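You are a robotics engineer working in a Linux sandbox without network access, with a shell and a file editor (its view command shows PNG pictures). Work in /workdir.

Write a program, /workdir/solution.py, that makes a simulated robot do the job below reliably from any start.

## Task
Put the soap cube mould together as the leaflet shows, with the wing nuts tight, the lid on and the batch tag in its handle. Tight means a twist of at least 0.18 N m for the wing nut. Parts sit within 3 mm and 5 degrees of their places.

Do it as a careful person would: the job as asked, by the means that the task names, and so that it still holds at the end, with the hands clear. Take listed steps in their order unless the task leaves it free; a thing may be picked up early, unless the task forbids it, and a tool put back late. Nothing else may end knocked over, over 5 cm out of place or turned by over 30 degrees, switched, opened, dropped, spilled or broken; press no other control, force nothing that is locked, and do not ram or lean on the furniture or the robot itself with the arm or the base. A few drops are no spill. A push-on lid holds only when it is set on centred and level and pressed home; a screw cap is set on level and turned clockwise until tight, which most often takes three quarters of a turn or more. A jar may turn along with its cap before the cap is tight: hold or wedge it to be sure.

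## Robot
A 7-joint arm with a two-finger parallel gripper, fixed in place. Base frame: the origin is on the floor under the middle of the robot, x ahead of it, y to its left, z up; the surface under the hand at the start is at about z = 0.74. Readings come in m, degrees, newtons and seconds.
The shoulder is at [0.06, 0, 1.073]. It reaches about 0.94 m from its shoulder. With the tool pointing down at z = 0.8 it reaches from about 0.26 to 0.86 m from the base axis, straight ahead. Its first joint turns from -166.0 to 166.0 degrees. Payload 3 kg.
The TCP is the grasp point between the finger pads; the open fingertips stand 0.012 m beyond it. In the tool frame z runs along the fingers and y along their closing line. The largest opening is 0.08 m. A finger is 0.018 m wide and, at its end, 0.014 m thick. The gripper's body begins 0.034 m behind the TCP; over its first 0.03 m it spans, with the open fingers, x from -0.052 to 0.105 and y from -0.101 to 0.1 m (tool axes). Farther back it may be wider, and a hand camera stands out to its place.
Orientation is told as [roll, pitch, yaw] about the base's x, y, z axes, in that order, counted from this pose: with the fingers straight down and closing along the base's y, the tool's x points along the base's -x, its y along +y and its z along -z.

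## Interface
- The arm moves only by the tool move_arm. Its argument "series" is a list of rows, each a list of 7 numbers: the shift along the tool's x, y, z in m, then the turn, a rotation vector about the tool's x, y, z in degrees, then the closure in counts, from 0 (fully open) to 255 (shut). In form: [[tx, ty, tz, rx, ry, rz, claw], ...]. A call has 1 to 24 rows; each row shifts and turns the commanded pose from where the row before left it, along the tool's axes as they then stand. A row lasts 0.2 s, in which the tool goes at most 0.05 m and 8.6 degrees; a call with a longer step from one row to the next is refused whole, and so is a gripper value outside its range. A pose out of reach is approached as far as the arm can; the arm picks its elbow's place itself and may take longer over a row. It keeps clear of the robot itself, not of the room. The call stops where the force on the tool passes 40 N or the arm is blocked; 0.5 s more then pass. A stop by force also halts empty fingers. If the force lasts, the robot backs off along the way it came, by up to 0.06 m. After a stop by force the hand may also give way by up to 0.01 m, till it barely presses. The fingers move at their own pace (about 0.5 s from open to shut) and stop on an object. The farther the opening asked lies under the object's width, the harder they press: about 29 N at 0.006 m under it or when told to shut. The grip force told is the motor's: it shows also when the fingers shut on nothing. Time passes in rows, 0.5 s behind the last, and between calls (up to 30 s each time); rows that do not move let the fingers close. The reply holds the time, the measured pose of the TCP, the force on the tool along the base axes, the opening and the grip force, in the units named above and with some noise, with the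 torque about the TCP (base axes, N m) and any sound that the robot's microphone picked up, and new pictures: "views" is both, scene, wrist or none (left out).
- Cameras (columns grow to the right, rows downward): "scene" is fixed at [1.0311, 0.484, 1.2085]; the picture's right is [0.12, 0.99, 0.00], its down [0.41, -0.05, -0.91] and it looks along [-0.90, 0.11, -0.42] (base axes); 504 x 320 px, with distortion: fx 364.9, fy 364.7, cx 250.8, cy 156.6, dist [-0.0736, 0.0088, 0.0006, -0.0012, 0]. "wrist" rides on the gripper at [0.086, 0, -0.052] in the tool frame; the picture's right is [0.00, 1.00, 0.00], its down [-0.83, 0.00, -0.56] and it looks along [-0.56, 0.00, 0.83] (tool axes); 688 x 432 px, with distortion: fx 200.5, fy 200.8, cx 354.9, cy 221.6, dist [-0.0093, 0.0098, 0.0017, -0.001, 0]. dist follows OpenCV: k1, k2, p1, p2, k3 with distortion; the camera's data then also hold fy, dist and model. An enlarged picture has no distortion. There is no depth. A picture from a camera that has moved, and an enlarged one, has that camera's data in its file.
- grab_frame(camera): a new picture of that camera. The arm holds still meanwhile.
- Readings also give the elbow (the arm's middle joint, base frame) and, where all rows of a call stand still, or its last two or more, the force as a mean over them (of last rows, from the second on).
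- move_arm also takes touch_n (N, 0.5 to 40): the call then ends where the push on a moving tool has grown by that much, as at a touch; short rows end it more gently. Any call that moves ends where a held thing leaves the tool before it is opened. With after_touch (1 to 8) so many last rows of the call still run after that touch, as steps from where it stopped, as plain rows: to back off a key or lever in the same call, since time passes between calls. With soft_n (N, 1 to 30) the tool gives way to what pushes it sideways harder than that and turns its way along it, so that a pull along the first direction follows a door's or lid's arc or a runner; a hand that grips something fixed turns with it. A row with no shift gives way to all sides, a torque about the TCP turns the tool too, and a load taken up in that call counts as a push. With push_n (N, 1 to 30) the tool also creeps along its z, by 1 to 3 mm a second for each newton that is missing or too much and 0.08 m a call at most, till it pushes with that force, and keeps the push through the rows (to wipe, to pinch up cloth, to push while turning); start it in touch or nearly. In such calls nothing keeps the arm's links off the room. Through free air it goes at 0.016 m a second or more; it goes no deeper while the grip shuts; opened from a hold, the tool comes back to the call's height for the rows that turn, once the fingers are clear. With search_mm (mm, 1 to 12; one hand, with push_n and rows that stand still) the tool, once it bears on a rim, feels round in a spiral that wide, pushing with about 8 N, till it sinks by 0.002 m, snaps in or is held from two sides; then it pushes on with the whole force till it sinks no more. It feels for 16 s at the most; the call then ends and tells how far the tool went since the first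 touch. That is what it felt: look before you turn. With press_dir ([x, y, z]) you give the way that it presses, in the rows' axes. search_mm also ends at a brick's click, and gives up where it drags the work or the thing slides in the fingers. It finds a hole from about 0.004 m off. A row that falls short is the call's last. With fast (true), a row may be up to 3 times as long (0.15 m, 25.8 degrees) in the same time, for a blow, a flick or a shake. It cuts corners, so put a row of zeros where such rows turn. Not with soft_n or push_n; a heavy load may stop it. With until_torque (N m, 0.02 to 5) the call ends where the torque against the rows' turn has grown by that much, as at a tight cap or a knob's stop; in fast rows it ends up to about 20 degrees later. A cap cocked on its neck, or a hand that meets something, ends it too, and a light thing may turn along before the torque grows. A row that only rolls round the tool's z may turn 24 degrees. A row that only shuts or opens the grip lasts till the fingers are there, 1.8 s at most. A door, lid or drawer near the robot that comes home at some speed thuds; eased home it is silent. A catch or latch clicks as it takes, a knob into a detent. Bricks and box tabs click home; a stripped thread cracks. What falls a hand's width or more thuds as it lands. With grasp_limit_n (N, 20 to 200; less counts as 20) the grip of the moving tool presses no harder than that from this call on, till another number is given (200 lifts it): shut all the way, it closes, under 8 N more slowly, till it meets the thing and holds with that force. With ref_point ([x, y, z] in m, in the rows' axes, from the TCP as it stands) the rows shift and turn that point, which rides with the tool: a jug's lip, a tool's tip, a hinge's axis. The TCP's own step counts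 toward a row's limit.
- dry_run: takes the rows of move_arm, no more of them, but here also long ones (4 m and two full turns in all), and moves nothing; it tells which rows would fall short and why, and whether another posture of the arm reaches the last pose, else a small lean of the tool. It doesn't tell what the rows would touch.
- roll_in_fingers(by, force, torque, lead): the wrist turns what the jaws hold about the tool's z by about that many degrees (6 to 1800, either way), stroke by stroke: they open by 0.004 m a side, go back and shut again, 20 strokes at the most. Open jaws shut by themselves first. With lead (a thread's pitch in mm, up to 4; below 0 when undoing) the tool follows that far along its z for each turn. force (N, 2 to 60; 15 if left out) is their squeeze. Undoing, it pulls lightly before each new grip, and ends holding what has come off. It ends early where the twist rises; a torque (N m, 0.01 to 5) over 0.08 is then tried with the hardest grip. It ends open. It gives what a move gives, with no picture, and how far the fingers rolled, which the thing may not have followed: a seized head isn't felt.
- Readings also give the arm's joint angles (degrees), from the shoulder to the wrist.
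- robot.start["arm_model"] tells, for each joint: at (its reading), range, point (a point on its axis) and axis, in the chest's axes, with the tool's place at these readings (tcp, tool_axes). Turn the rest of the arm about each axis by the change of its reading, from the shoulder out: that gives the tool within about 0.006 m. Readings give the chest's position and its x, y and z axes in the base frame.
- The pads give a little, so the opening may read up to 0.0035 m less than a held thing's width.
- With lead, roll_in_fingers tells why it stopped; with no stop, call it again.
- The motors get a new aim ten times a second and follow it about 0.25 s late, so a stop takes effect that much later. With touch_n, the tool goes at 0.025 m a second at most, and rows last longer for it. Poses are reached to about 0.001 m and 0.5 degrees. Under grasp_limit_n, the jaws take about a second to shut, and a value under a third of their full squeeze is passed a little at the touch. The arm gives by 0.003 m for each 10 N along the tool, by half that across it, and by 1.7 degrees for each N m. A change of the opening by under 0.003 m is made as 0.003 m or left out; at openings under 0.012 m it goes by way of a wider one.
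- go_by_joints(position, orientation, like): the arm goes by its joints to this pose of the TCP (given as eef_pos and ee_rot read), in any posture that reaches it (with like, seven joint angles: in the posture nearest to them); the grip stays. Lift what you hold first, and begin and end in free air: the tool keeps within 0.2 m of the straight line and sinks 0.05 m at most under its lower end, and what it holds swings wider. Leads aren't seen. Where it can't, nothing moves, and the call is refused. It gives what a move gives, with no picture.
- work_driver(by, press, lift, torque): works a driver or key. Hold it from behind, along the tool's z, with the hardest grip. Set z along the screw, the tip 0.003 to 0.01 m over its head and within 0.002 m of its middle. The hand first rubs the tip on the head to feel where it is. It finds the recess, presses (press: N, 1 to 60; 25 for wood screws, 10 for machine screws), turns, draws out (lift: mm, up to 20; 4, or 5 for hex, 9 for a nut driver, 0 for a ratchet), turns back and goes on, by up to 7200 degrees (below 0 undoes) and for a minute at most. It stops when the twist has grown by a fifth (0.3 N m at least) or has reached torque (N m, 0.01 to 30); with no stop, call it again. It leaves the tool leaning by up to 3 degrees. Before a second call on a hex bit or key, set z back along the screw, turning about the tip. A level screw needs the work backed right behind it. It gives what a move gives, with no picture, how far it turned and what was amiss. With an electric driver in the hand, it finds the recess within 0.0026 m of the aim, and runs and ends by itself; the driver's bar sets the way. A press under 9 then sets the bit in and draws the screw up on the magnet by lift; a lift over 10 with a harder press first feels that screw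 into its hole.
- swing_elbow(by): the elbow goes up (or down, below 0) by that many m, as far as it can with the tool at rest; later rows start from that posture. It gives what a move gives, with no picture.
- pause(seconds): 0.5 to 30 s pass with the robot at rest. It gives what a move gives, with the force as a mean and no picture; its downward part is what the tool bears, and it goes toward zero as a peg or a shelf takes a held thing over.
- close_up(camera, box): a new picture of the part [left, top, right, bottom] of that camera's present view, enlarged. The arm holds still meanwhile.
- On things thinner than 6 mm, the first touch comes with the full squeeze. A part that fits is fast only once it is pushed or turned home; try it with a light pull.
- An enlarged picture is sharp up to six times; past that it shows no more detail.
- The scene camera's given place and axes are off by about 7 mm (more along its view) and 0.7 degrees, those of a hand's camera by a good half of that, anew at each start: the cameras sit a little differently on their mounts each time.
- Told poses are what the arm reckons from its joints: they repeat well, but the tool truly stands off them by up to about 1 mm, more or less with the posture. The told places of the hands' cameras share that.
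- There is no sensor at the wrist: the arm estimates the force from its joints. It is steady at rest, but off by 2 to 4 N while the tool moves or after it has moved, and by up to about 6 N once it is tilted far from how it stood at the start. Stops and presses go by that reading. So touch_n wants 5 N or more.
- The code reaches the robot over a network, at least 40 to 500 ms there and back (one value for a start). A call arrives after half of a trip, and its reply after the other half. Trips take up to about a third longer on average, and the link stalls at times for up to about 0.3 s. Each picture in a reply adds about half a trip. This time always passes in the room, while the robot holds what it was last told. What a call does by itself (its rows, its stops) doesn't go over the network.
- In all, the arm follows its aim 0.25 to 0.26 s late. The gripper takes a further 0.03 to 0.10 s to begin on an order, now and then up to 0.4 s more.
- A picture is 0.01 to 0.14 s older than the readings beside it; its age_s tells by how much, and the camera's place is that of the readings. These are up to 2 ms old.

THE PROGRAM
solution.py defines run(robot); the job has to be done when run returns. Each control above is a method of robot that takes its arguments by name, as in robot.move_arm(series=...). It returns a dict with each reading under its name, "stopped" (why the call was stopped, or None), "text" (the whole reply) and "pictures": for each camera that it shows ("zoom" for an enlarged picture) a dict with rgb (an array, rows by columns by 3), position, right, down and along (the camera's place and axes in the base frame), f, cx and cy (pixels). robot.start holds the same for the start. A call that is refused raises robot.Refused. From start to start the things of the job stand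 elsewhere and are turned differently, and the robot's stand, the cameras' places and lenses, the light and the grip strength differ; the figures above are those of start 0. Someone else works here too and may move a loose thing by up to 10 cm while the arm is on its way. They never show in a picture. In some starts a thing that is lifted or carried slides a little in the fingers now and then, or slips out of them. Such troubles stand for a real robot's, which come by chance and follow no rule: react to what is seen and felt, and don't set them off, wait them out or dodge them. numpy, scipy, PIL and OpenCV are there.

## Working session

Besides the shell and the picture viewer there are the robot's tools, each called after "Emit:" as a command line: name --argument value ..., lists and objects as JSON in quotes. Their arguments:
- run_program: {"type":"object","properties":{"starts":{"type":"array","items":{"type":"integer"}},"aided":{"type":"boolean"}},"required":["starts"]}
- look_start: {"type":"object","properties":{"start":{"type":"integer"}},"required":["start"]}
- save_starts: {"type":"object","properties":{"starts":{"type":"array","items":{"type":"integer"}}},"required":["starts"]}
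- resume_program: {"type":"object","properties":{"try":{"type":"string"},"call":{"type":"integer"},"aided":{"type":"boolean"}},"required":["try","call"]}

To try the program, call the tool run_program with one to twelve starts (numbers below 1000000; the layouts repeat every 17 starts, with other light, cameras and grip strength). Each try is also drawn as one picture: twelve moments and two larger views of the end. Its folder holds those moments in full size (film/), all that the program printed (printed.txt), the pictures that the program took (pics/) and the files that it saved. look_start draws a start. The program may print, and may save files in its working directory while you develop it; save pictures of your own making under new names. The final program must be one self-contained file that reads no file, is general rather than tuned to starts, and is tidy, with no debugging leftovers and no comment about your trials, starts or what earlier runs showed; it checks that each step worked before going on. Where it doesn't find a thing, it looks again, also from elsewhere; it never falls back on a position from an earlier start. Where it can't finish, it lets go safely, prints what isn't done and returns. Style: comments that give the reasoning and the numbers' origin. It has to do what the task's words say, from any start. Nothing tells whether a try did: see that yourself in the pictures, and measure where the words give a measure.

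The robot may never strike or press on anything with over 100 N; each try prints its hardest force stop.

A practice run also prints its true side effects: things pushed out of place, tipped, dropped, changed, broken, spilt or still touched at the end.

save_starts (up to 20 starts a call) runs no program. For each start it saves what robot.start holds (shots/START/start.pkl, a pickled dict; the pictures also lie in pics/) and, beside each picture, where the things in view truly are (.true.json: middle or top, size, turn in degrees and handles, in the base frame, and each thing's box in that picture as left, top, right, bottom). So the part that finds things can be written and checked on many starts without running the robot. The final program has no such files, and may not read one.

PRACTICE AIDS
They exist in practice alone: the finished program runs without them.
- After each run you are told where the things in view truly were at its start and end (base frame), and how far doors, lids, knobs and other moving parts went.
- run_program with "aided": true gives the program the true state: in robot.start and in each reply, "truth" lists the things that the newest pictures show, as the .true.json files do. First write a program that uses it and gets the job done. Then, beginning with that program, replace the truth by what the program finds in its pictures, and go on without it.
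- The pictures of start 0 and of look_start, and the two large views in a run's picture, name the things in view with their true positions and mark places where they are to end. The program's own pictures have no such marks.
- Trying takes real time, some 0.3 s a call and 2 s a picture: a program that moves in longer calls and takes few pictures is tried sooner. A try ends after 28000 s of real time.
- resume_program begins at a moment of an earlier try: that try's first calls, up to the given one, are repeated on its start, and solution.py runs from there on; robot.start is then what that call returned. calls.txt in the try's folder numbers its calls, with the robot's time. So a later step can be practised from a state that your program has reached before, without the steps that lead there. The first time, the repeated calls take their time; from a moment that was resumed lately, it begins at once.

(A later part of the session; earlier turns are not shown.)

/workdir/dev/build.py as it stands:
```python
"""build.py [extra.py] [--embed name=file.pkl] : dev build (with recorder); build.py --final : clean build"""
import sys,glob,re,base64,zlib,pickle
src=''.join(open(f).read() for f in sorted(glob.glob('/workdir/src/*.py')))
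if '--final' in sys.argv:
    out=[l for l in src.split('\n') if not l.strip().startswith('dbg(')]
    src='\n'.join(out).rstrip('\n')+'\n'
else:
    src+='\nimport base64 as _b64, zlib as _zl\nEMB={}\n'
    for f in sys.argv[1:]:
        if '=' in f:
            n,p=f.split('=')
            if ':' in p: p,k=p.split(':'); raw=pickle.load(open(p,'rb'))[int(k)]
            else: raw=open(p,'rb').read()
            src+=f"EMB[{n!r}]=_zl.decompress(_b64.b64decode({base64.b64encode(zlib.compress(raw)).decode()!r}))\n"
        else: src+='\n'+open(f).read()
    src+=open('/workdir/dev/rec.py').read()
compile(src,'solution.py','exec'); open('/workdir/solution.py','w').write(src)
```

```bash
cd /workdir && cat src/i_nuts.py src/z_run.py; cat dev/fl.py dev/x_drop.py dev/x_data.py; grep -h FALLEN runs/049*/dbg.txt runs/050*/dbg.txt | cut -c1-200
```

```text
# ----------------------------------------------------------------------------------------- wing nuts

WING_SPAN, WING_WIDEST, HUB_WIDTH = 0.033, 14.4 * MM, 16.6 * MM  # the span, its height over the foot; the hub
PITCH = 1.25 * MM  # of an M8 thread
FINGER_END, FINGER_SIDE = 12.3 * MM, 9.3 * MM  # from the TCP
HAND_BODY = draw_hand(0).points[draw_hand(0).points[:, 2] < -0.03]
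SWINGS = (0, 30, -30, 60, -60, 90, -90, 120, -120, 150, -150, 180)


class NutGrasp:
    """The tool on a nut that lies any way. The jaws close on the wings' tips or across the hub, and the hand
    leans by `pitch` about their line, to the side where the nut's top leans by `tilt`.

    For the last of the arm's reach, they may come `askew` and take only the nearest 8 mm, which is mostly a wing.
    """

    def __init__(self, nut, on_hub, side, pitch, end, askew=None):
        self.on_hub, self.pitch, self.hull = on_hub, pitch, apply(nut.place, NUT_HULL)
        # Only a grasp along a line of the nut that is about level holds it as it lies.
        slopes = np.degrees(np.arcsin(np.abs(nut.place[2, :2])))
        self.level = slopes[on_hub] <= max(27, slopes.min()) and askew is None
        width, height = (HUB_WIDTH, 6 * MM) if on_hub else (WING_SPAN, WING_WIDEST)
        touched = apply(nut.place, (0, 0, height) + np.outer((-0.5, 0.5), np.eye(3)[on_hub]) * width)
        frame = standing(touched.mean(axis=0), heading(nut.place[:3, on_hub]) + side + (askew or 0))
        across = apply(inv(frame), self.hull)[:, 1]
        self.frame, self.width = frame @ shift(y=(across.min() + across.max()) / 2), np.ptp(across)
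        self.tilt = np.degrees(np.arctan2(frame[:3, 0] @ nut.place[:3, 2], nut.place[2, 2]))
        # The fingers' lowest corner goes 5 mm under what they touch; 3 mm over it the pads' middle is beside that corner.
        deepest = max(touched[:, 2].min() - 5 * MM, self.hull[:, 2].min()) - frame[2, 3]
        slope = np.tan(np.radians(max(pitch, 1)))
        beside = (min(3 * MM / slope, 2 * FINGER_SIDE) - 3 * MM * slope) / 2
        self.tool = (self.frame @ shift(beside, 0, deepest) @ turn('y', pitch) @ shift(-FINGER_SIDE, 0, FINGER_END)
                     @ turn('z', end) @ DOWN)
        if askew is not None:
            sideways, _, depths = apply(inv(self.tool), self.hull).T
            self.tool = self.tool @ shift(z=min(0, depths[np.abs(sideways) < FINGER_SIDE].min(initial=1) + 8 * MM - FINGER_END))

    def carried(self, spot, swing, tipping):
        """The motion that tips nut and tool about the jaws' line, swings them round, and lowers them onto a spot."""
        motion = turn('z', yaw_of(self.frame) + swing) @ turn('y', tipping) @ inv(self.frame)
        corners = apply(self.tool, [(side * FINGER_SIDE, 0, FINGER_END) for side in (-1, 1)])
        return shift(*spot) @ shift(z=-apply(motion, np.r_[self.hull, corners])[:, 2].min()) @ motion


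def nut_grasps(nut, askew=None):
    return [NutGrasp(nut, *choice, askew) for choice in itertools.product((0, 1), (90, -90), range(0, 51, 5), (0, 180))]


class NutFitter:
    """Stands the wing nuts up, starts them on their studs, and runs them down."""
    STROKE = 210       # degrees: half a turn, and the 30 that the open fingers need to reach the wings
    STROKE_START = -170  # the last joint's angle at the start of a stroke; it ends 80 degrees from its other stop
    PLAY = 0.009       # m by which the jaws are wider than a nut that they come down on
    TWIST = 0.4        # N m: the 0.18 asked for, and the 0.2 by which the reading can be off

    def __init__(self, arm, bench):
        self.arm, self.bench = arm, bench
        self.started = None  # the seat whose stud has a nut that isn't tight yet

    # Taking a nut

    def fits_there(self, tool, width, nut):
        around = self.bench.around(nut)
        return (self.bench.ground.headroom(apply(tool, HAND_BODY)) > 3 * MM and hand_gap(tool, width + self.PLAY, around) > 1.5 * MM
                and Part(WRIST, tool).gap_to(around) > 0 and self.arm.reaches(tool))

    def upright_grasp(self, nut, place, grasp):
        """The tool's pose for taking a nut that stands at this place; None if the hand has no room."""
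        tools = (upright(place) @ way @ grasp for way in BOTH_WAYS)
        return max((tool for tool in tools if self.fits_there(tool, WING_SPAN, nut)), key=self.arm.wrist_room, default=None)

    def roomy_spots(self, nut, grasp):
        """Bare spots where this grasp has room however a standing nut is turned; the roomiest come first."""
        ground = self.bench.ground
        best = np.argsort(0.1 * np.linalg.norm(ground.bare - nut.place[:3, 3], axis=1) - np.minimum(ground.room, 0.08))
        roomy = (spot for spot in ground.bare[best[::4]]
                 if all(self.upright_grasp(nut, standing(spot, yaw), grasp) is not None for yaw in range(0, 180, 30)))
        return list(itertools.islice(roomy, 16))

    def plan_righting(self, nut, spots):
        """How to take a nut with the hand leaning one way and set it on its foot leaning the other way.

        Let go at under 50 degrees, a nut falls onto its foot; 25 leaves room for error. One that lies on its
        wings, at 123 degrees, is too far over for that. It is first laid on its side, and that exactly, or it
        rocks back.
        Returns the grasp, the tool's pose for setting it down, and the spot.
        """
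        def miss(grasp, back):
            left = abs(grasp.tilt - grasp.pitch - back)
            return 8 * abs(left - 92) if abs(grasp.tilt) > 108 else left

        def cost(choice):
            grasp, back = choice
            return 0.7 * miss(*choice) + 9 * max(miss(*choice) - 25, 0) + grasp.pitch + 0.6 * abs(back) + 10 * grasp.on_hub

        grasps = [grasp for grasp in nut_grasps(nut) if grasp.level and self.fits_there(grasp.tool, grasp.width, nut)]
        choices = [choice for choice in itertools.product(grasps, range(-45, 51, 5)) if miss(*choice) < 42]
        for (grasp, back), spot, swing in itertools.product(sorted(choices, key=cost), spots, SWINGS):
            setting = grasp.carried(spot, swing, -grasp.pitch - back) @ grasp.tool
            if self.fits_there(setting, grasp.width, nut):
                dbg('  right nut', grasp.width * 1e3, 'tilt', grasp.tilt, 'leans', grasp.pitch, back, 'swing', swing, spot * 1e3)
                return grasp, setting, spot
        return None

    def plan_shift(self, nut, spots):
        """How to carry a nut, lying as it does, to where the hand has the room and reach to lean far over it."""
        grasps = sorted(nut_grasps(nut), key=lambda grasp: (not grasp.level, grasp.pitch))
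        grasps += [grasp for askew in (0, 10, -10, 20, -20, 30, -30, 45) for grasp in nut_grasps(nut, askew)]
        takings = list(itertools.islice((grasp for grasp in grasps if self.fits_there(grasp.tool, grasp.width, nut)), 4))
        leaning = [grasp for grasp in grasps[::-1] if grasp.level and grasp.tilt > 0 and grasp.pitch >= 35]
        for then, spot, swing, grasp in itertools.product(leaning, spots, SWINGS, takings):
            carried = grasp.carried(spot, swing, 0)
            # The nut may settle 10 degrees off.
            later = [shift(*spot) @ turn('z', off) @ shift(*-spot) @ carried @ then.tool for off in (-10, 10)]
            if all(self.fits_there(tool, then.width, nut) for tool in later) and self.fits_there(carried @ grasp.tool, grasp.width, nut):
                dbg('  shift nut', grasp.width * 1e3, 'tilt', grasp.tilt, 'leans', grasp.pitch, 'then', then.pitch, 'swing', swing, spot * 1e3)
                return grasp, carried @ grasp.tool, spot
        return None

    def grip(self, nut, tool, width):
        """Comes down on a nut until the fingers are there or meet the ground, and lifts it."""
        arm = self.arm
        arm.travel(raised(tool, 0.05), tool)
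        arm.jaws(0.06)
        level = standing(apply(nut.place, NUT_MIDDLE[:3, 3]), 0)
        slide = Freedom([nut], (0.002, 0.002, 0, 0, 0, 3), (0.004, 0.004, 0, 0, 0, 8), level)
        fit = Fit([arm.look(level[:3, 3] + 0.03 * np.r_[np.eye(3), -np.eye(3)])], [slide], self.bench.around(nut))
        dbg('  over nut', mmdeg(slide.step), fit.support)
        if fit.support < 0.5:
            raise Trouble('a wing nut is not where it was')
        tool = slide.motion @ tool
        arm.jaws(width + self.PLAY)
        if arm.move(raised(tool, 0.025)):
            raise Trouble('the hand met something over a wing nut')
        if not arm.move(raised(tool, 0.005), speed=0.025, touch_n=6):
            arm.move(tool, speed=0.006, touch_n=6)
        dbg('  at nut', mmdeg(to_step(inv(tool) @ arm.tool)), arm.force)
        arm.grip(width + self.PLAY)
        self.bench.loose.remove(nut)
        arm.move(raised(arm.aim, 0.025), speed=0.04)
        dbg('  lifted', arm.opening * 1e3, arm.force)
        if arm.opening < MM:
            raise Trouble('the fingers missed the wing nut')

    def move(self, nut, grasp, setting, spot):
        arm = self.arm
        self.grip(nut, grasp.tool, grasp.width)
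        arm.travel(raised(setting, 0.02), setting)
        if not arm.move(raised(setting, 0.004), speed=0.025, touch_n=6):
            arm.move(raised(setting, -0.003), speed=0.006, touch_n=5)
        dbg('  set down', mmdeg(to_step(inv(setting) @ arm.tool)), arm.force)
        arm.release()
        arm.move(raised(arm.aim, 0.03), speed=0.06)
        nut = self.bench.measure_nut(spot)
        if nut is None:
            raise Trouble('a wing nut is not where it was set down')
        self.bench.loose.append(nut)

    def take(self, grasp):
        """Lifts a nut that stands on its foot with this grasp; if there is none, one is first set down that way."""
        bench = self.bench
        if not any(part.shape is NUT for part in bench.loose):
            bench.survey(with_nuts=True)
        for _ in range(6):
            nuts = sorted((part for part in bench.loose if part.shape is NUT), key=lambda nut: tilt_of(nut.place))
            for nut in nuts:
                tool = self.upright_grasp(nut, nut.place, grasp) if tilt_of(nut.place) < 5 else None
                if tool is not None:
                    return self.grip(nut, tool, WING_SPAN)
            plans = ((nut, planner(nut, self.roomy_spots(nut, grasp)))
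                     for planner in (self.plan_righting, self.plan_shift) for nut in nuts)
            nut, plan = next(((nut, plan) for nut, plan in plans if plan), (None, None))
            if nut is None:
                raise Trouble('the hand finds no room at a wing nut' if nuts else 'no wing nut was found')
            self.move(nut, *plan)
        raise Trouble('a wing nut would not stand')

    # On the stud

    def plan_start(self, stud):
        """The grasp on the wings' tips, and the yaws through which it can turn the nut on this stud.

        At the end of its reach the hand has to lean outward, which leaves less of a turn.
        """
        yaws = self.arm.bearing(stud[:3, 3]) - np.arange(self.STROKE_START, 100, 6)
        for pitch in (0, 8, 12, 16, 20):
            # The tips lie 10 mm deep on the pads, or as deep as a leaning finger gets over the ground.
            grasp = shift(z=WING_WIDEST) @ turn('y', -pitch) @ shift(z=FINGER_END - (10 - pitch / 8) * MM) @ DOWN
            reached = [yaw for yaw in yaws if self.arm.reaches(standing(stud[:3, 3], yaw) @ shift(z=0.008) @ grasp)]
            if len(reached) > 16:
                return turn('z', -90) @ grasp, reached[0] + 90, reached[-1] + 90
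        raise Trouble('a stud is out of reach')

    def start(self, seat):
        """Sets a nut on its stud and turns it in the grip till the thread has taken."""
        arm, bench = self.arm, self.bench
        grasp, first, last = self.plan_start(bench.base @ seat.place)
        dbg('===== nut', seat.place[:2, 3], 'pitch', tilt_of(grasp @ DOWN), 'yaws', first, last, 't', arm.reply['t'])
        self.take(grasp)
        if not arm.holds(WING_SPAN):
            raise Trouble('the fingers missed the tips of the wings')
        in_hand = inv(grasp)

        def tool_over(base, height, yaw):
            return standing(apply(base @ seat.place, (0, 0, height)), yaw) @ inv(in_hand)

        base, in_hand = bench.bring(NUT, in_hand, inv(bench.base) @ tool_over(bench.base, seat.entry + 0.008, first) @ in_hand)
        dbg('  in hand', mmdeg(to_step(grasp @ in_hand)))
        arm.move(tool_over(base, seat.entry + 0.002, first), speed=0.04, rest=1)
        arm.move(tool_over(base, seat.entry - 0.005, first), speed=0.006, touch_n=6)
        dbg('  on stud', mmdeg(to_step(inv(standing((base @ seat.place)[:3, 3], first)) @ arm.tool @ in_hand)), arm.force)
        height = (inv(base @ seat.place) @ arm.tool @ in_hand)[2, 3]
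        lead = PITCH * (first - last) / 360
        arm.move(tool_over(base, height - 0.0005, first))
        arm.follow([tool_over(base, height - 0.0005 - lead * part, first + part * (last - first))
                    for part in np.linspace(0, 1, round((first - last) / 7))[1:]], rest=1)
        dbg('  turned ', mmdeg(to_step(inv(standing((base @ seat.place)[:3, 3], last)) @ arm.tool @ in_hand)), arm.force, arm.torque)
        dbg('  pull', arm.move(raised(arm.aim, 0.002), rest=2), mmdeg(to_step(inv(standing((base @ seat.place)[:3, 3], last)) @ arm.tool @ in_hand)), arm.force, arm.move(raised(arm.aim, -0.0015), rest=1))
        arm.release()
        arm.move(arm.within_reach(raised(arm.aim, 0.03)), speed=0.08)

    def run_down(self, stud, wings, height):
        """Drives the nut with the open fingers astride its hub, as with a key. True once it takes the full twist."""
        arm = self.arm
        bearing = arm.bearing(stud)

        def tool(height, yaw, lean):
            """The tool leans about the height at which it meets the wings."""
            frame = standing(stud + (0, 0, WING_WIDEST), bearing) @ turn('y', -lean)
            return frame @ standing((0, 0, height - WING_WIDEST), yaw - bearing) @ DOWN

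        # Down, the fingers end over the seated hub; up, they clear the wings of a nut that has just taken.
        down, up = HUB_HEIGHT * MM + FINGER_END, 0.046
        lean = next((lean for lean in range(15) if arm.reaches(tool(down, bearing, lean))), 15)
        last = bearing - self.STROKE_START - self.STROKE
        yaw = last + 50 + (wings - last - 50) % 180
        arm.travel(tool(up, yaw, lean))
        arm.jaws(HUB_WIDTH + 0.0034)
        tight, free_strokes = False, (height - 1.5 * MM) / (PITCH / 2)
        for stroke in range(16):
            if arm.move(tool(down, yaw, lean), speed=0.025, touch_n=8):
                break
            # A stop takes effect 0.25 s late, so the strokes that may meet the bar go slowly.
            if arm.roll(yaw - last, pace=23.5 if stroke < free_strokes else 4, until_torque=self.TWIST):
                # A stop at speed can be a jolt: the twist is tried again slowly, from clear of the wings.
                arm.roll(-10)
                dbg('  free', arm.torque, tool_yaw(arm.tool))
                tight = bool(arm.roll(36, pace=1.5, until_torque=self.TWIST))
                dbg('  tight', tight, 'stroke', stroke, 'lean', lean, arm.torque, arm.force, tool_yaw(arm.tool), arm.opening * 1e3)
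                break
            yaw = last + self.STROKE
            arm.move(tool(down, last + 5, lean), tool(up, last + 5, lean))
            arm.roll(5 - self.STROKE, rest=1)
        arm.move(arm.aim @ turn('z', -8), arm.aim @ turn('z', -8) @ shift(z=-0.03))
        return tight

    def put_in(self, seat):
        bench = self.bench
        if self.started is not seat:
            self.start(seat)
            self.started = seat
        tight = False
        for _ in range(5):
            stud = (bench.base @ seat.place)[:3, 3]
            nut = bench.measure_nut(stud + NUT_MIDDLE[:3, 3], stud[2] + np.array([0, 0.004, 0.008]))
            if nut is None or np.linalg.norm(nut.place[:2, 3] - stud[:2]) > 0.008:
                self.started = None
                raise Trouble('a wing nut has come off its stud')
            # The camera puts a seated nut 0.8 mm high.
            height = nut.place[2, 3] - stud[2] - 0.8 * MM
            if tight and height < MM:
                bench.built.append(Part(NUT, standing(seat.place[:3, 3], yaw_of(inv(bench.base) @ nut.place)), seat.place))
                return
            tight = self.run_down(np.r_[nut.place[:2, 3], stud[2]], yaw_of(nut.place), height)
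        raise Trouble('a wing nut would not come tight')


# ------------------------------------------------------------------------------------------- the job

def let_go(arm):
    """Puts what the hand holds back where it came from, and takes the hand up."""
    if arm.load is not None:
        taken_at, _ = arm.load
        if arm.opening > 0.5 * MM:
            with contextlib.suppress(Trouble):
                arm.travel(arm.within_reach(raised(taken_at, 0.025)), taken_at)
                arm.move(raised(taken_at, -0.003), speed=0.02, touch_n=8)
        arm.release()
    arm.rise()


def work(arm, bench, todo):
    builder, nut_fitter = Builder(arm, bench), NutFitter(arm, bench)
    failures = 0
    while todo:
        seat = todo[0]
        dbg(save_state(arm, bench, todo))
        try:
            if seat.shape is LONG_WALL:
                builder.make_room()
            (nut_fitter if seat.shape is NUT else builder).put_in(seat)
        except Trouble as trouble:
            failures += 1
            if failures > 4:
                raise
            print(f'{trouble}; looking again')
            let_go(arm)
            bench.find_mould()
            bench.survey(with_nuts=seat.shape is NUT)
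        else:
            failures = 0
            arm.barred.clear()
            todo.pop(0)


def run(robot):
    arm = Arm(robot)
    bench = Bench(arm)
    todo = [*WALLS_AND_DIVIDERS, *BARS, *NUTS, *LID_AND_TAG]
    try:
        arm.unhook()
        bench.find_base()
        bench.calibrate()
        bench.survey()
        work(arm, bench, todo)
    except Exception as trouble:  # whatever it is, the hand still has to let go safely
        dbg(_tb.format_exc()[-900:] if not isinstance(trouble, Trouble) else '')
        print(f'Stopped: {trouble}. Not done: {", ".join(seat.shape.name for seat in todo)}.')
    with contextlib.suppress(Trouble):
        let_go(arm)
exec(open('/workdir/dev/dv.py').read())
def fallen(run):
    d=pickle.load(open(rundir(run)+'/fallen.pkl','rb')); mk=lambda L:[View(nth(run,o),c,t,op) for o,t,c,op in L]
    S=pickle.load(open(rundir(run)+'/states.pkl','rb')); arm,bench,L=restore(run,max(S))
    return arm,bench,mk(d['views']),[(t,mk(W)) for t,W in d['close']],d
def drop_on_way(arm,target,f,speed=.2):
    arm.rise(); a=arm.aim; b=arm.overhead(target); d=b[:3,3]-a[:3,3]
    dy=np.clip(wrap(tool_yaw(b)-tool_yaw(a)),-arm.wrist_room(a)+10,arm.wrist_room(a)-10)
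    P=lambda u: arm.within_reach(shift(*(a[:3,3]+u*d))@turn('z',u*dy)@pose(rotation=a[:3,:3]))
    n=int(max(3,np.linalg.norm(d)/(.2*speed),abs(dy)/7)); path=[P((k+1)/n) for k in range(n)]
    steps=[to_step(inv(p)@q) for p,q in zip([a,*path],path)][:24]; k=int(f*len(steps))
    op=int(round(255*(1-(arm.opening+.02)/.08)))
    r=arm.call('move_arm',series=[[*map(float,s),arm.claw if i<k else op] for i,s in enumerate(steps)])
    arm.claw=op; arm._read(r); arm.aim=arm.tool; arm.load=None; dbg('INJECTED DROP',round(f,2))
def run(robot):
    arm=Arm(robot); bench=Bench(arm); todo=[*WALLS_AND_DIVIDERS,*BARS,*LID_AND_TAG]
    rng=np.random.default_rng(int(abs(arm.tool[0,3])*1e4))
    arm.unhook(); bench.find_base(); bench.calibrate(); bench.survey()
    k=PLAN[min(PLAN,key=lambda x:np.linalg.norm(np.array(x)-arm.model['tcp'][:2]))]
    work(arm,bench,todo[:k]); B=Builder(arm,bench); rest=todo[k:]; done=[]
    for shape in dict.fromkeys([rest[0].shape]+[[LONG_WALL,SHORT_WALL,LONG_DIVIDER,SHORT_DIVIDER,BAR,LID,TAG][i] for i in rng.permutation(7)]):
        seat=next((s for s in rest if s.shape is shape),None)
        if seat is None or len(done)>=4: continue
        try:
            target=bench.base@seat.place; part=min((p for p in bench.loose if p.shape is shape),key=lambda p:(-round(p.place[2,3]/.009),distance(p.place,target)))
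            grasp,way=plan(arm,part,target,seat.ways,seat.entry,bench.around(part)); B.take(part,grasp); bench.loose.remove(part)
            drop_on_way(arm,target@way@grasp.tool,rng.uniform(.05,1)); done.append(shape.name); dbg('dropped',shape.name)
        except Trouble as e: dbg('fail',shape.name,e); let_go(arm)
    arm.jaws(.08); dbg(save_state(arm,bench,todo)); truth=[]
    _c=arm.call
    def call(c,**a):
        r=_c(c,**a)
        if c=='close_up':
            t=r.get('truth',[]); truth.extend(t['things'] if isinstance(t,dict) else t)
        return r
    arm.call=call
    V=bench.look_round()+bench.look_round(); pk=lambda V:[(v.ordinal,v.tool,v.camera,v._o) for v in V]
    T=list({(t['name'],tuple(np.round(t['centre'],2))):t for t in truth}.values()); close=[]
    known=[p.place@np.r_[0,0,p.shape.size[2]/2,1] for p in bench.around()]
    for t in T:
        if t['name'] in ('wing nut','cube mould base') or min(np.linalg.norm(q[:3]-t['centre']) for q in known)<.008: continue
        c=np.array(t['centre']); W=[]; dbg('FALLEN',t)
        for side in (-60,0,60):
            with contextlib.suppress(Trouble):
                arm.travel(arm.viewpoint(c,arm.bearing(c)+side,.3,slant=28 if side else 5,lean=0 if side else 15)); W.append(arm.look(c+.15*np.r_[np.eye(3)[:2],-np.eye(3)[:2]]))
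        close.append((t,pk(W)))
    _pk.dump(dict(views=pk(V),close=close,truth=T,dropped=done),open('fallen.pkl','wb'))
PLAN={(0.281, 0.407): 0, (0.136, 0.409): 0, (-0.073, 0.396): 2, (0.259, 0.477): 2, (-0.075, 0.408): 4, (0.142, 0.508): 4, (0.146, 0.354): 6, (0.15, 0.407): 6, (0.177, 0.369): 8, (0.133, 0.413): 10}
[126|39] FALLEN {'name': 'long mould wall', 'centre': [0.221, 0.545, 0.779], 'size': [0.276, 0.02, 0.05], 'yaw': 40.0, 'tilt': 90, 'foot_top_z': [0.769, 0.789]}
[135|39] FALLEN {'name': 'long divider', 'centre': [0.307, 0.673, 0.781], 'size': [0.207, 0.003, 0.044], 'yaw': 7.0, 'tilt': 61, 'foot_top_z': [0.768, 0.794]}
[144|39] FALLEN {'name': 'mould lid', 'centre': [0.026, 0.645, 0.824], 'size': [0.209, 0.16, 0.036], 'yaw': 1.0, 'tilt': 32, 'foot_top_z': [0.754, 0.894]}
[153|39] FALLEN {'name': 'batch tag', 'centre': [0.173, 0.623, 0.77], 'size': [0.074, 0.002, 0.05], 'yaw': -24.0, 'tilt': 90, 'foot_top_z': [0.769, 0.771]}
[192|58] FALLEN {'name': 'short mould wall', 'centre': [0.314, 0.672, 0.799], 'size': [0.13, 0.012, 0.05], 'yaw': -92.0, 'tilt': 26, 'foot_top_z': [0.748, 0.851]}
[201|58] FALLEN {'name': 'clamp bar', 'centre': [0.154, 0.545, 0.762], 'size': [0.036, 0.172, 0.01], 'yaw': 96.0, 'tilt': 0, 'foot_top_z': [0.757, 0.767]}
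[210|58] FALLEN {'name': 'mould lid', 'centre': [-0.122, 0.713, 0.798], 'size': [0.209, 0.16, 0.036], 'yaw': 178.0, 'tilt': 19, 'foot_top_z': [0.746, 0.849]}
[219|58] FALLEN {'name': 'batch tag', 'centre': [0.219, 0.595, 0.794], 'size': [0.074, 0.002, 0.05], 'yaw': 179.0, 'tilt': 180, 'foot_top_z': [0.769, 0.819]}
[275|98] FALLEN {'name': 'clamp bar', 'centre': [0.183, 0.575, 0.762], 'size': [0.036, 0.172, 0.01], 'yaw': 85.0, 'tilt': 0, 'foot_top_z': [0.757, 0.767]}
[284|98] FALLEN {'name': 'long divider', 'centre': [0.259, 0.731, 0.82], 'size': [0.207, 0.003, 0.044], 'yaw': 7.0, 'tilt': 90, 'foot_top_z': [0.819, 0.822]}
[293|98] FALLEN {'name': 'mould lid', 'centre': [-0.188, 0.77, 0.767], 'size': [0.209, 0.16, 0.036], 'yaw': 107.0, 'tilt': 0, 'foot_top_z': [0.749, 0.785]}
[302|98] FALLEN {'name': 'batch tag', 'centre': [0.303, 0.688, 0.769], 'size': [0.074, 0.002, 0.05], 'yaw': 0.0, 'tilt': 90, 'foot_top_z': [0.76, 0.778]}
[303|93] FALLEN {'name': 'clamp bar', 'centre': [0.3, 0.497, 0.764], 'size': [0.036, 0.172, 0.01], 'yaw': -87.0, 'tilt': 178, 'foot_top_z': [0.756, 0.771]}
[312|93] FALLEN {'name': 'short divider', 'centre': [0.151, 0.621, 0.819], 'size': [0.13, 0.003, 0.044], 'yaw': -130.0, 'tilt': 79, 'foot_top_z': [0.812, 0.825]}
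[321|93] FALLEN {'name': 'mould lid', 'centre': [-0.051, 0.664, 0.767], 'size': [0.209, 0.16, 0.036], 'yaw': -109.0, 'tilt': 0, 'foot_top_z': [0.749, 0.785]}
[330|93] FALLEN {'name': 'batch tag', 'centre': [0.39, 0.554, 0.767], 'size': [0.074, 0.002, 0.05], 'yaw': 109.0, 'tilt': 104, 'foot_top_z': [0.759, 0.776]}
[384|131] FALLEN {'name': 'clamp bar', 'centre': [0.349, 0.6, 0.806], 'size': [0.036, 0.172, 0.01], 'yaw': 119.0, 'tilt': 42, 'foot_top_z': [0.749, 0.862]}
[393|131] FALLEN {'name': 'short divider', 'centre': [0.484, 0.555, 0.771], 'size': [0.13, 0.003, 0.044], 'yaw': 90.0, 'tilt': 7, 'foot_top_z': [0.749, 0.793]}
[402|131] FALLEN {'name': 'mould lid', 'centre': [0.16, 0.628, 0.845], 'size': [0.209, 0.16, 0.036], 'yaw': -176.0, 'tilt': 5, 'foot_top_z': [0.818, 0.871]}
[411|131] FALLEN {'name': 'batch tag', 'centre': [0.411, 0.543, 0.762], 'size': [0.074, 0.002, 0.05], 'yaw': 6.0, 'tilt': 90, 'foot_top_z': [0.761, 0.763]}
[399|124] FALLEN {'name': 'clamp bar', 'centre': [0.212, 0.609, 0.76], 'size': [0.036, 0.172, 0.01], 'yaw': 89.0, 'tilt': 20, 'foot_top_z': [0.749, 0.771]}
[408|124] FALLEN {'name': 'mould lid', 'centre': [-0.003, 0.728, 0.822], 'size': [0.209, 0.16, 0.036], 'yaw': 0.0, 'tilt': 37, 'foot_top_z': [0.745, 0.9]}
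[417|124] FALLEN {'name': 'batch tag', 'centre': [0.535, 0.537, 0.774], 'size': [0.074, 0.002, 0.05], 'yaw': 0.0, 'tilt': 7, 'foot_top_z': [0.749, 0.799]}
[328|116] FALLEN {'name': 'clamp bar', 'centre': [0.107, 0.433, 0.772], 'size': [0.036, 0.172, 0.01], 'yaw': 90.0, 'tilt': 0, 'foot_top_z': [0.767, 0.777]}
[337|116] FALLEN {'name': 'short divider', 'centre': [0.135, 0.602, 0.791], 'size': [0.13, 0.003, 0.044], 'yaw': -178.0, 'tilt': 9, 'foot_top_z': [0.769, 0.813]}
[346|116] FALLEN {'name': 'mould lid', 'centre': [-0.246, 0.724, 0.767], 'size': [0.209, 0.16, 0.036], 'yaw': -47.0, 'tilt': 0, 'foot_top_z': [0.749, 0.785]}
[356|116] FALLEN {'name': 'batch tag', 'centre': [0.208, 0.605, 0.82], 'size': [0.074, 0.002, 0.05], 'yaw': 1.0, 'tilt': 90, 'foot_top_z': [0.819, 0.821]}
[118|38] FALLEN {'name': 'long mould wall', 'centre': [-0.098, 0.624, 0.774], 'size': [0.276, 0.02, 0.05], 'yaw': -2.0, 'tilt': 0, 'foot_top_z': [0.749, 0.799]}
[127|38] FALLEN {'name': 'short mould wall', 'centre': [0.439, 0.66, 0.784], 'size': [0.13, 0.012, 0.05], 'yaw': -95.0, 'tilt': 39, 'foot_top_z': [0.755, 0.813]}
[136|38] FALLEN {'name': 'long divider', 'centre': [0.378, 0.742, 0.768], 'size': [0.207, 0.003, 0.044], 'yaw': -5.0, 'tilt': 92, 'foot_top_z': [0.76, 0.777]}
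[145|38] FALLEN {'name': 'short divider', 'centre': [0.129, 0.712, 0.77], 'size': [0.13, 0.003, 0.044], 'yaw': 88.0, 'tilt': 90, 'foot_top_z': [0.769, 0.772]}
[189|58] FALLEN {'name': 'short mould wall', 'centre': [0.295, 0.603, 0.774], 'size': [0.13, 0.012, 0.05], 'yaw': -87.0, 'tilt': 24, 'foot_top_z': [0.749, 0.8]}
[198|58] FALLEN {'name': 'clamp bar', 'centre': [0.23, 0.574, 0.817], 'size': [0.036, 0.172, 0.01], 'yaw': 101.0, 'tilt': 28, 'foot_top_z': [0.798, 0.836]}
[207|58] FALLEN {'name': 'mould lid', 'centre': [0.035, 0.623, 0.848], 'size': [0.209, 0.16, 0.036], 'yaw': 1.0, 'tilt': 7, 'foot_top_z': [0.818, 0.879]}
[216|58] FALLEN {'name': 'batch tag', 'centre': [0.415, 0.489, 0.78], 'size': [0.074, 0.002, 0.05], 'yaw': -12.0, 'tilt': 14, 'foot_top_z': [0.749, 0.81]}
[254|78] FALLEN {'name': 'clamp bar', 'centre': [0.267, 0.713, 0.823], 'size': [0.036, 0.172, 0.01], 'yaw': 129.0, 'tilt': 0, 'foot_top_z': [0.818, 0.829]}
[263|78] FALLEN {'name': 'long divider', 'centre': [0.294, 0.718, 0.787], 'size': [0.207, 0.003, 0.044], 'yaw': 38.0, 'tilt': 4, 'foot_top_z': [0.758, 0.816]}
[272|78] FALLEN {'name': 'mould lid', 'centre': [0.09, 0.7, 0.839], 'size': [0.209, 0.16, 0.036], 'yaw': 1.0, 'tilt': 1, 'foot_top_z': [0.819, 0.86]}
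[281|78] FALLEN {'name': 'batch tag', 'centre': [0.334, 0.603, 0.781], 'size': [0.074, 0.002, 0.05], 'yaw': 0.0, 'tilt': 90, 'foot_top_z': [0.749, 0.812]}
```

```bash
cd /workdir && python3 dev/build.py && python3 -c "import ast;ast.parse(open('solution.py').read())" && tail -22 solution.py | head -30 && cat dev/rep.py && cat dev/dv.py
```

```text
def mmdeg(step): return np.array(step)*[1e3,1e3,1e3,1,1,1]
_vi=View.__init__
def _v(self,picture,camera,tool=None,opening=0.): _vi(self,picture,camera,tool,opening); self.ordinal=picture.get('ordinal'); self._o=opening; self._t=tool
View.__init__=_v
_fi=Fit.__init__
def _f(self,views,freedoms,others=()):
    _fi(self,views,freedoms,others)
    nm=lambda L:[(t.shape.name,t.place.copy()) for t in L]
    _REC.fits.append(dict(parts=nm(self.parts),views=[(v.ordinal,v.camera.copy(),v._t,v._o) for v in views],others=nm(others),support=self.support,call=len(_REC.log)-1,
        freedoms=[([self.parts.index(p) for p in f.parts],f.spread,f.search,f.pivot,None if f.view is None else views.index(f.view),f.step) for f in freedoms]))
Fit.__init__=_f
_inner=run
def run(robot):
    global _REC
    _REC=Recorder(robot); t0=_tm.time()
    try: _inner(_REC)
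    except Exception: print(_tb.format_exc()[-700:])
    finally: _REC.save(); print('real s',round(_tm.time()-t0),'cpu',round(_tm.process_time()))
def save_state(arm,bench,todo):
    _STATES[len(_REC.log)-1]=_pk.dumps(dict(mount=arm.mount,room=arm.room_camera,base=bench.base,white=bench.white,built=[(p.shape.name,p.place,p.seat) for p in bench.built],loose=[(p.shape.name,p.place) for p in bench.loose],left=len(todo),claw=arm.claw))
    _pk.dump(_STATES,open('states.pkl','wb')); return _QUIET
_STATES={}; _QUIET=object()
"rep.py RUNPREFIX: short report on each try of a batch"
import sys,glob,re
for d in sorted(glob.glob(f'/workdir/runs/{sys.argv[1]}*'),key=lambda d:int(d.split('start')[-1])):
    T=open(d+'/dbg.txt').read().split('\n'); s=int(d.split('start')[-1]); steps=[]
    for l in T:
        if '=====' in l: steps.append([''.join(w[0] for w in l.split('=====')[1].split('grasp')[0].split('[')[0].split()),0])
        elif '  down ' in l: steps[-1][1]+=1
    print(s,f'L{s%17}',' '.join(f'{a}{b or ""}' for a,b in steps))
    for l in T:
        if 'PRINT' in l or 'Error' in l or ('stopped:' in l and not re.search('changed by as much|torque grew',l)): print('    ',l[:150])
import sys,pickle,glob,json,time,os
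for f in sorted(glob.glob('/workdir/src/*.py')): exec(compile(open(f).read(),f,'exec'))
from PIL import Image, ImageDraw
np.set_printoptions(precision=2,suppress=True,linewidth=170)
MT=pose((.086,-.0016,-.0518),Rotation.from_matrix(np.array([[0,1,0],[-.827,0,-.5622],[-.5622,0,.827]]).T).as_matrix())
def overlay(view,things,others=(),scale=2,crop=False,hand=False,gain=1.):
    im=cv2.resize(np.clip(view.rgb*gain,0,255).astype(np.uint8),None,fx=scale,fy=scale,interpolation=cv2.INTER_CUBIC)
    if hand and len(view.hand):
        u,v=np.meshgrid(np.arange(0,view.extent[0],4),np.arange(0,view.extent[1],4)); uv=np.c_[u.ravel(),v.ravel()]
        P=apply(view.camera,np.c_[(uv-view.centre)/view.focal,np.ones(len(uv))])
        for q in uv[view.hidden(P,view.hand)]: cv2.circle(im,tuple(int(a) for a in (q+.5)*scale),1,(255,0,255),-1)
    e=Edges(view,things,others,.001) if things else None
    if e is not None and len(e.points):
        g,w=e.match(np.zeros(len(e.points)),np.hypot(1,.4*MM/e.pixel_size))
        for p,n,ww in zip(e.pixels,e.normals,w):
            t=np.array([n[1],-n[0]])*2.5/scale; a=((p-t+.5)*scale-.5)*16; b=((p+t+.5)*scale-.5)*16
            cv2.line(im,tuple(int(x) for x in a),tuple(int(x) for x in b),(0,255,0) if ww>.5 else (255,255,0) if ww>.15 else (255,0,0),1,cv2.LINE_AA,4)
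        if crop:
            lo=np.maximum((e.pixels.min(0)-15)*scale,0).astype(int); hi=((e.pixels.max(0)+15)*scale).astype(int); im=im[lo[1]:hi[1],lo[0]:hi[0]]
    return im
def sheet(ims,out='/workdir/m1.png',width=1500,labels=None):
    x=y=h=0; pos=[]
    for i in ims:
        if x+i.shape[1]>width and x>0: x=0;y+=h+3;h=0
        pos.append((x,y)); x+=i.shape[1]+3; h=max(h,i.shape[0])
    W=Image.new('RGB',(max(p[0]+i.shape[1] for p,i in zip(pos,ims)),y+h)); d=ImageDraw.Draw(W)
    for k,(p,i) in enumerate(zip(pos,ims)):
        W.paste(Image.fromarray(np.ascontiguousarray(i).astype(np.uint8)),p)
        if labels: d.text((p[0]+2,p[1]+2),str(labels[k]),fill=(255,255,0))
    W.save(out)
def mmdeg(step): return np.array(step)*[1e3,1e3,1e3,1,1,1]
def dbg(*a): print(*a)
def load(run,idx):
    "picture dict of call idx in a run folder"
    f=glob.glob(f'/workdir/runs/{run}/pics/{idx:03d}_*.json')[-1]; d=json.load(open(f)); d['rgb']=np.array(Image.open(f[:-5]+'.png').convert('RGB')); return d
def zooms(run): return [int(os.path.basename(f)[:3]) for f in sorted(glob.glob(f'/workdir/runs/{run}/pics/*_zoom.json'))]
def pics(run): return [int(os.path.basename(f)[:3]) for f in sorted(glob.glob(f'/workdir/runs/{run}/pics/*.json'))]
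SHN={s.name:s for s in (BASE,LONG_WALL,SHORT_WALL,LONG_DIVIDER,SHORT_DIVIDER,BAR,LID,TAG,NUT)}
def rundir(run): return sorted(glob.glob(f'/workdir/runs/{run}*'))[0]
def nth(run,k):
    f=sorted(glob.glob(rundir(run)+'/pics/*_zoom.json'),key=lambda f:int(os.path.basename(f).split('_')[0]))[k]; d=json.load(open(f)); d['rgb']=np.array(Image.open(f[:-5]+'.png').convert('RGB')); return d
def fits(run): return pickle.load(open(rundir(run)+'/fits.pkl','rb'))
def refit(run,k):
    "views, freedoms, others of a recorded fit"
    f=fits(run)[k]; P=[Part(SHN[n],p) for n,p in f['parts']]; V=[View(nth(run,o),c,t,op) for o,c,t,op in f['views']]
    return V,[Freedom([P[i] for i in idx],sp,se,pv,None if v is None else V[v]) for idx,sp,se,pv,v,_ in f['freedoms']],[Part(SHN[n],p) for n,p in f['others']]
def show_fit(fit,scale=1.5,gain=1.2,crop=False):
    return [overlay(v,[Part(p.shape,fit.place_of(p,v)) for p in fit.parts],fit.others,scale=scale,gain=gain,crop=crop) for v in fit.views]
SURVEY={s:(f'013_start{s}' if s in (1,2,5,6,7) else f'014_start{s}') for s in range(17)}
def survey(s):
    run=SURVEY[s]; d=pickle.load(open(rundir(run)+'/survey.pkl','rb'))
    d['views']=[View(nth(run,o),c,t,op) for o,t,c,op in d['views']]; return d
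SH={'long mould wall':LONG_WALL,'short mould wall':SHORT_WALL,'long divider':LONG_DIVIDER,'short divider':SHORT_DIVIDER,'clamp bar':BAR,'mould lid':LID,'batch tag':TAG,'wing nut':NUT}
def true_parts(s):
    th={}
    for t in survey_truth(s): th[(t['name'],tuple(t['centre']))]=t
    for c in ('scene','wrist'):
        for t in json.load(open(f'/workdir/shots/{s}/pics/000_{c}.true.json'))['things']: th[(t['name'],tuple(t['centre']))]=t
    out=[]
    for t in th.values():
        if t['name'] in SH:
            sh=SH[t['name']]; p=Part(sh,standing(np.array(t['centre'])-(0,0,sh.size[2]/2),t['yaw']-(90 if sh is BAR else 0))); p.t=t
            if not any(q.shape is sh and distance(q.place,p.place)<.003 for q in out): out.append(p)
    return out
def survey_truth(s): return pickle.load(open(rundir(SURVEY[s])+'/survey.pkl','rb'))['truth']
class _R: pass
def restore(run,call):
    "arm, bench (as saved at that call) and the call log"
    d=rundir(run); L=pickle.load(open(d+'/rec.pkl','rb')); r=_R(); r.start=L[0][2]
    for p,sh in zip(('wrist','scene'),((432,688,3),(320,504,3))): r.start['pictures'][p]['rgb']=np.zeros(sh)
    arm=Arm(r); s=pickle.loads(pickle.load(open(d+'/states.pkl','rb'))[call]); arm.mount,arm.room_camera=s['mount'],s['room']
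    bench=Bench(arm); bench.base=s['base']; bench.mat=raised(s['base'],-.02); bench.white=s['white']; bench.built=[Part(SHN[n],p,q) for n,p,q in s['built']]; bench.loose=[Part(SHN[n],p) for n,p in s['loose']]
    return arm,bench,L
def views_of(run,arm,L,a,b,camera='wrist'):
    out=[]; w=.08
    for i,(n,k,r) in enumerate(L[:b+1]):
        w=r.get('gripper_width',w)
        if i>=a and n=='close_up' and k['camera']==camera:
            p=nth(run,r['pictures']['zoom']['ordinal'])
            if camera=='wrist': t=told_camera(p)@inv(arm.told_mount); out.append(View(p,t@arm.mount,t,w))
            else: out.append(View(p,arm.room_camera))
    return out
```

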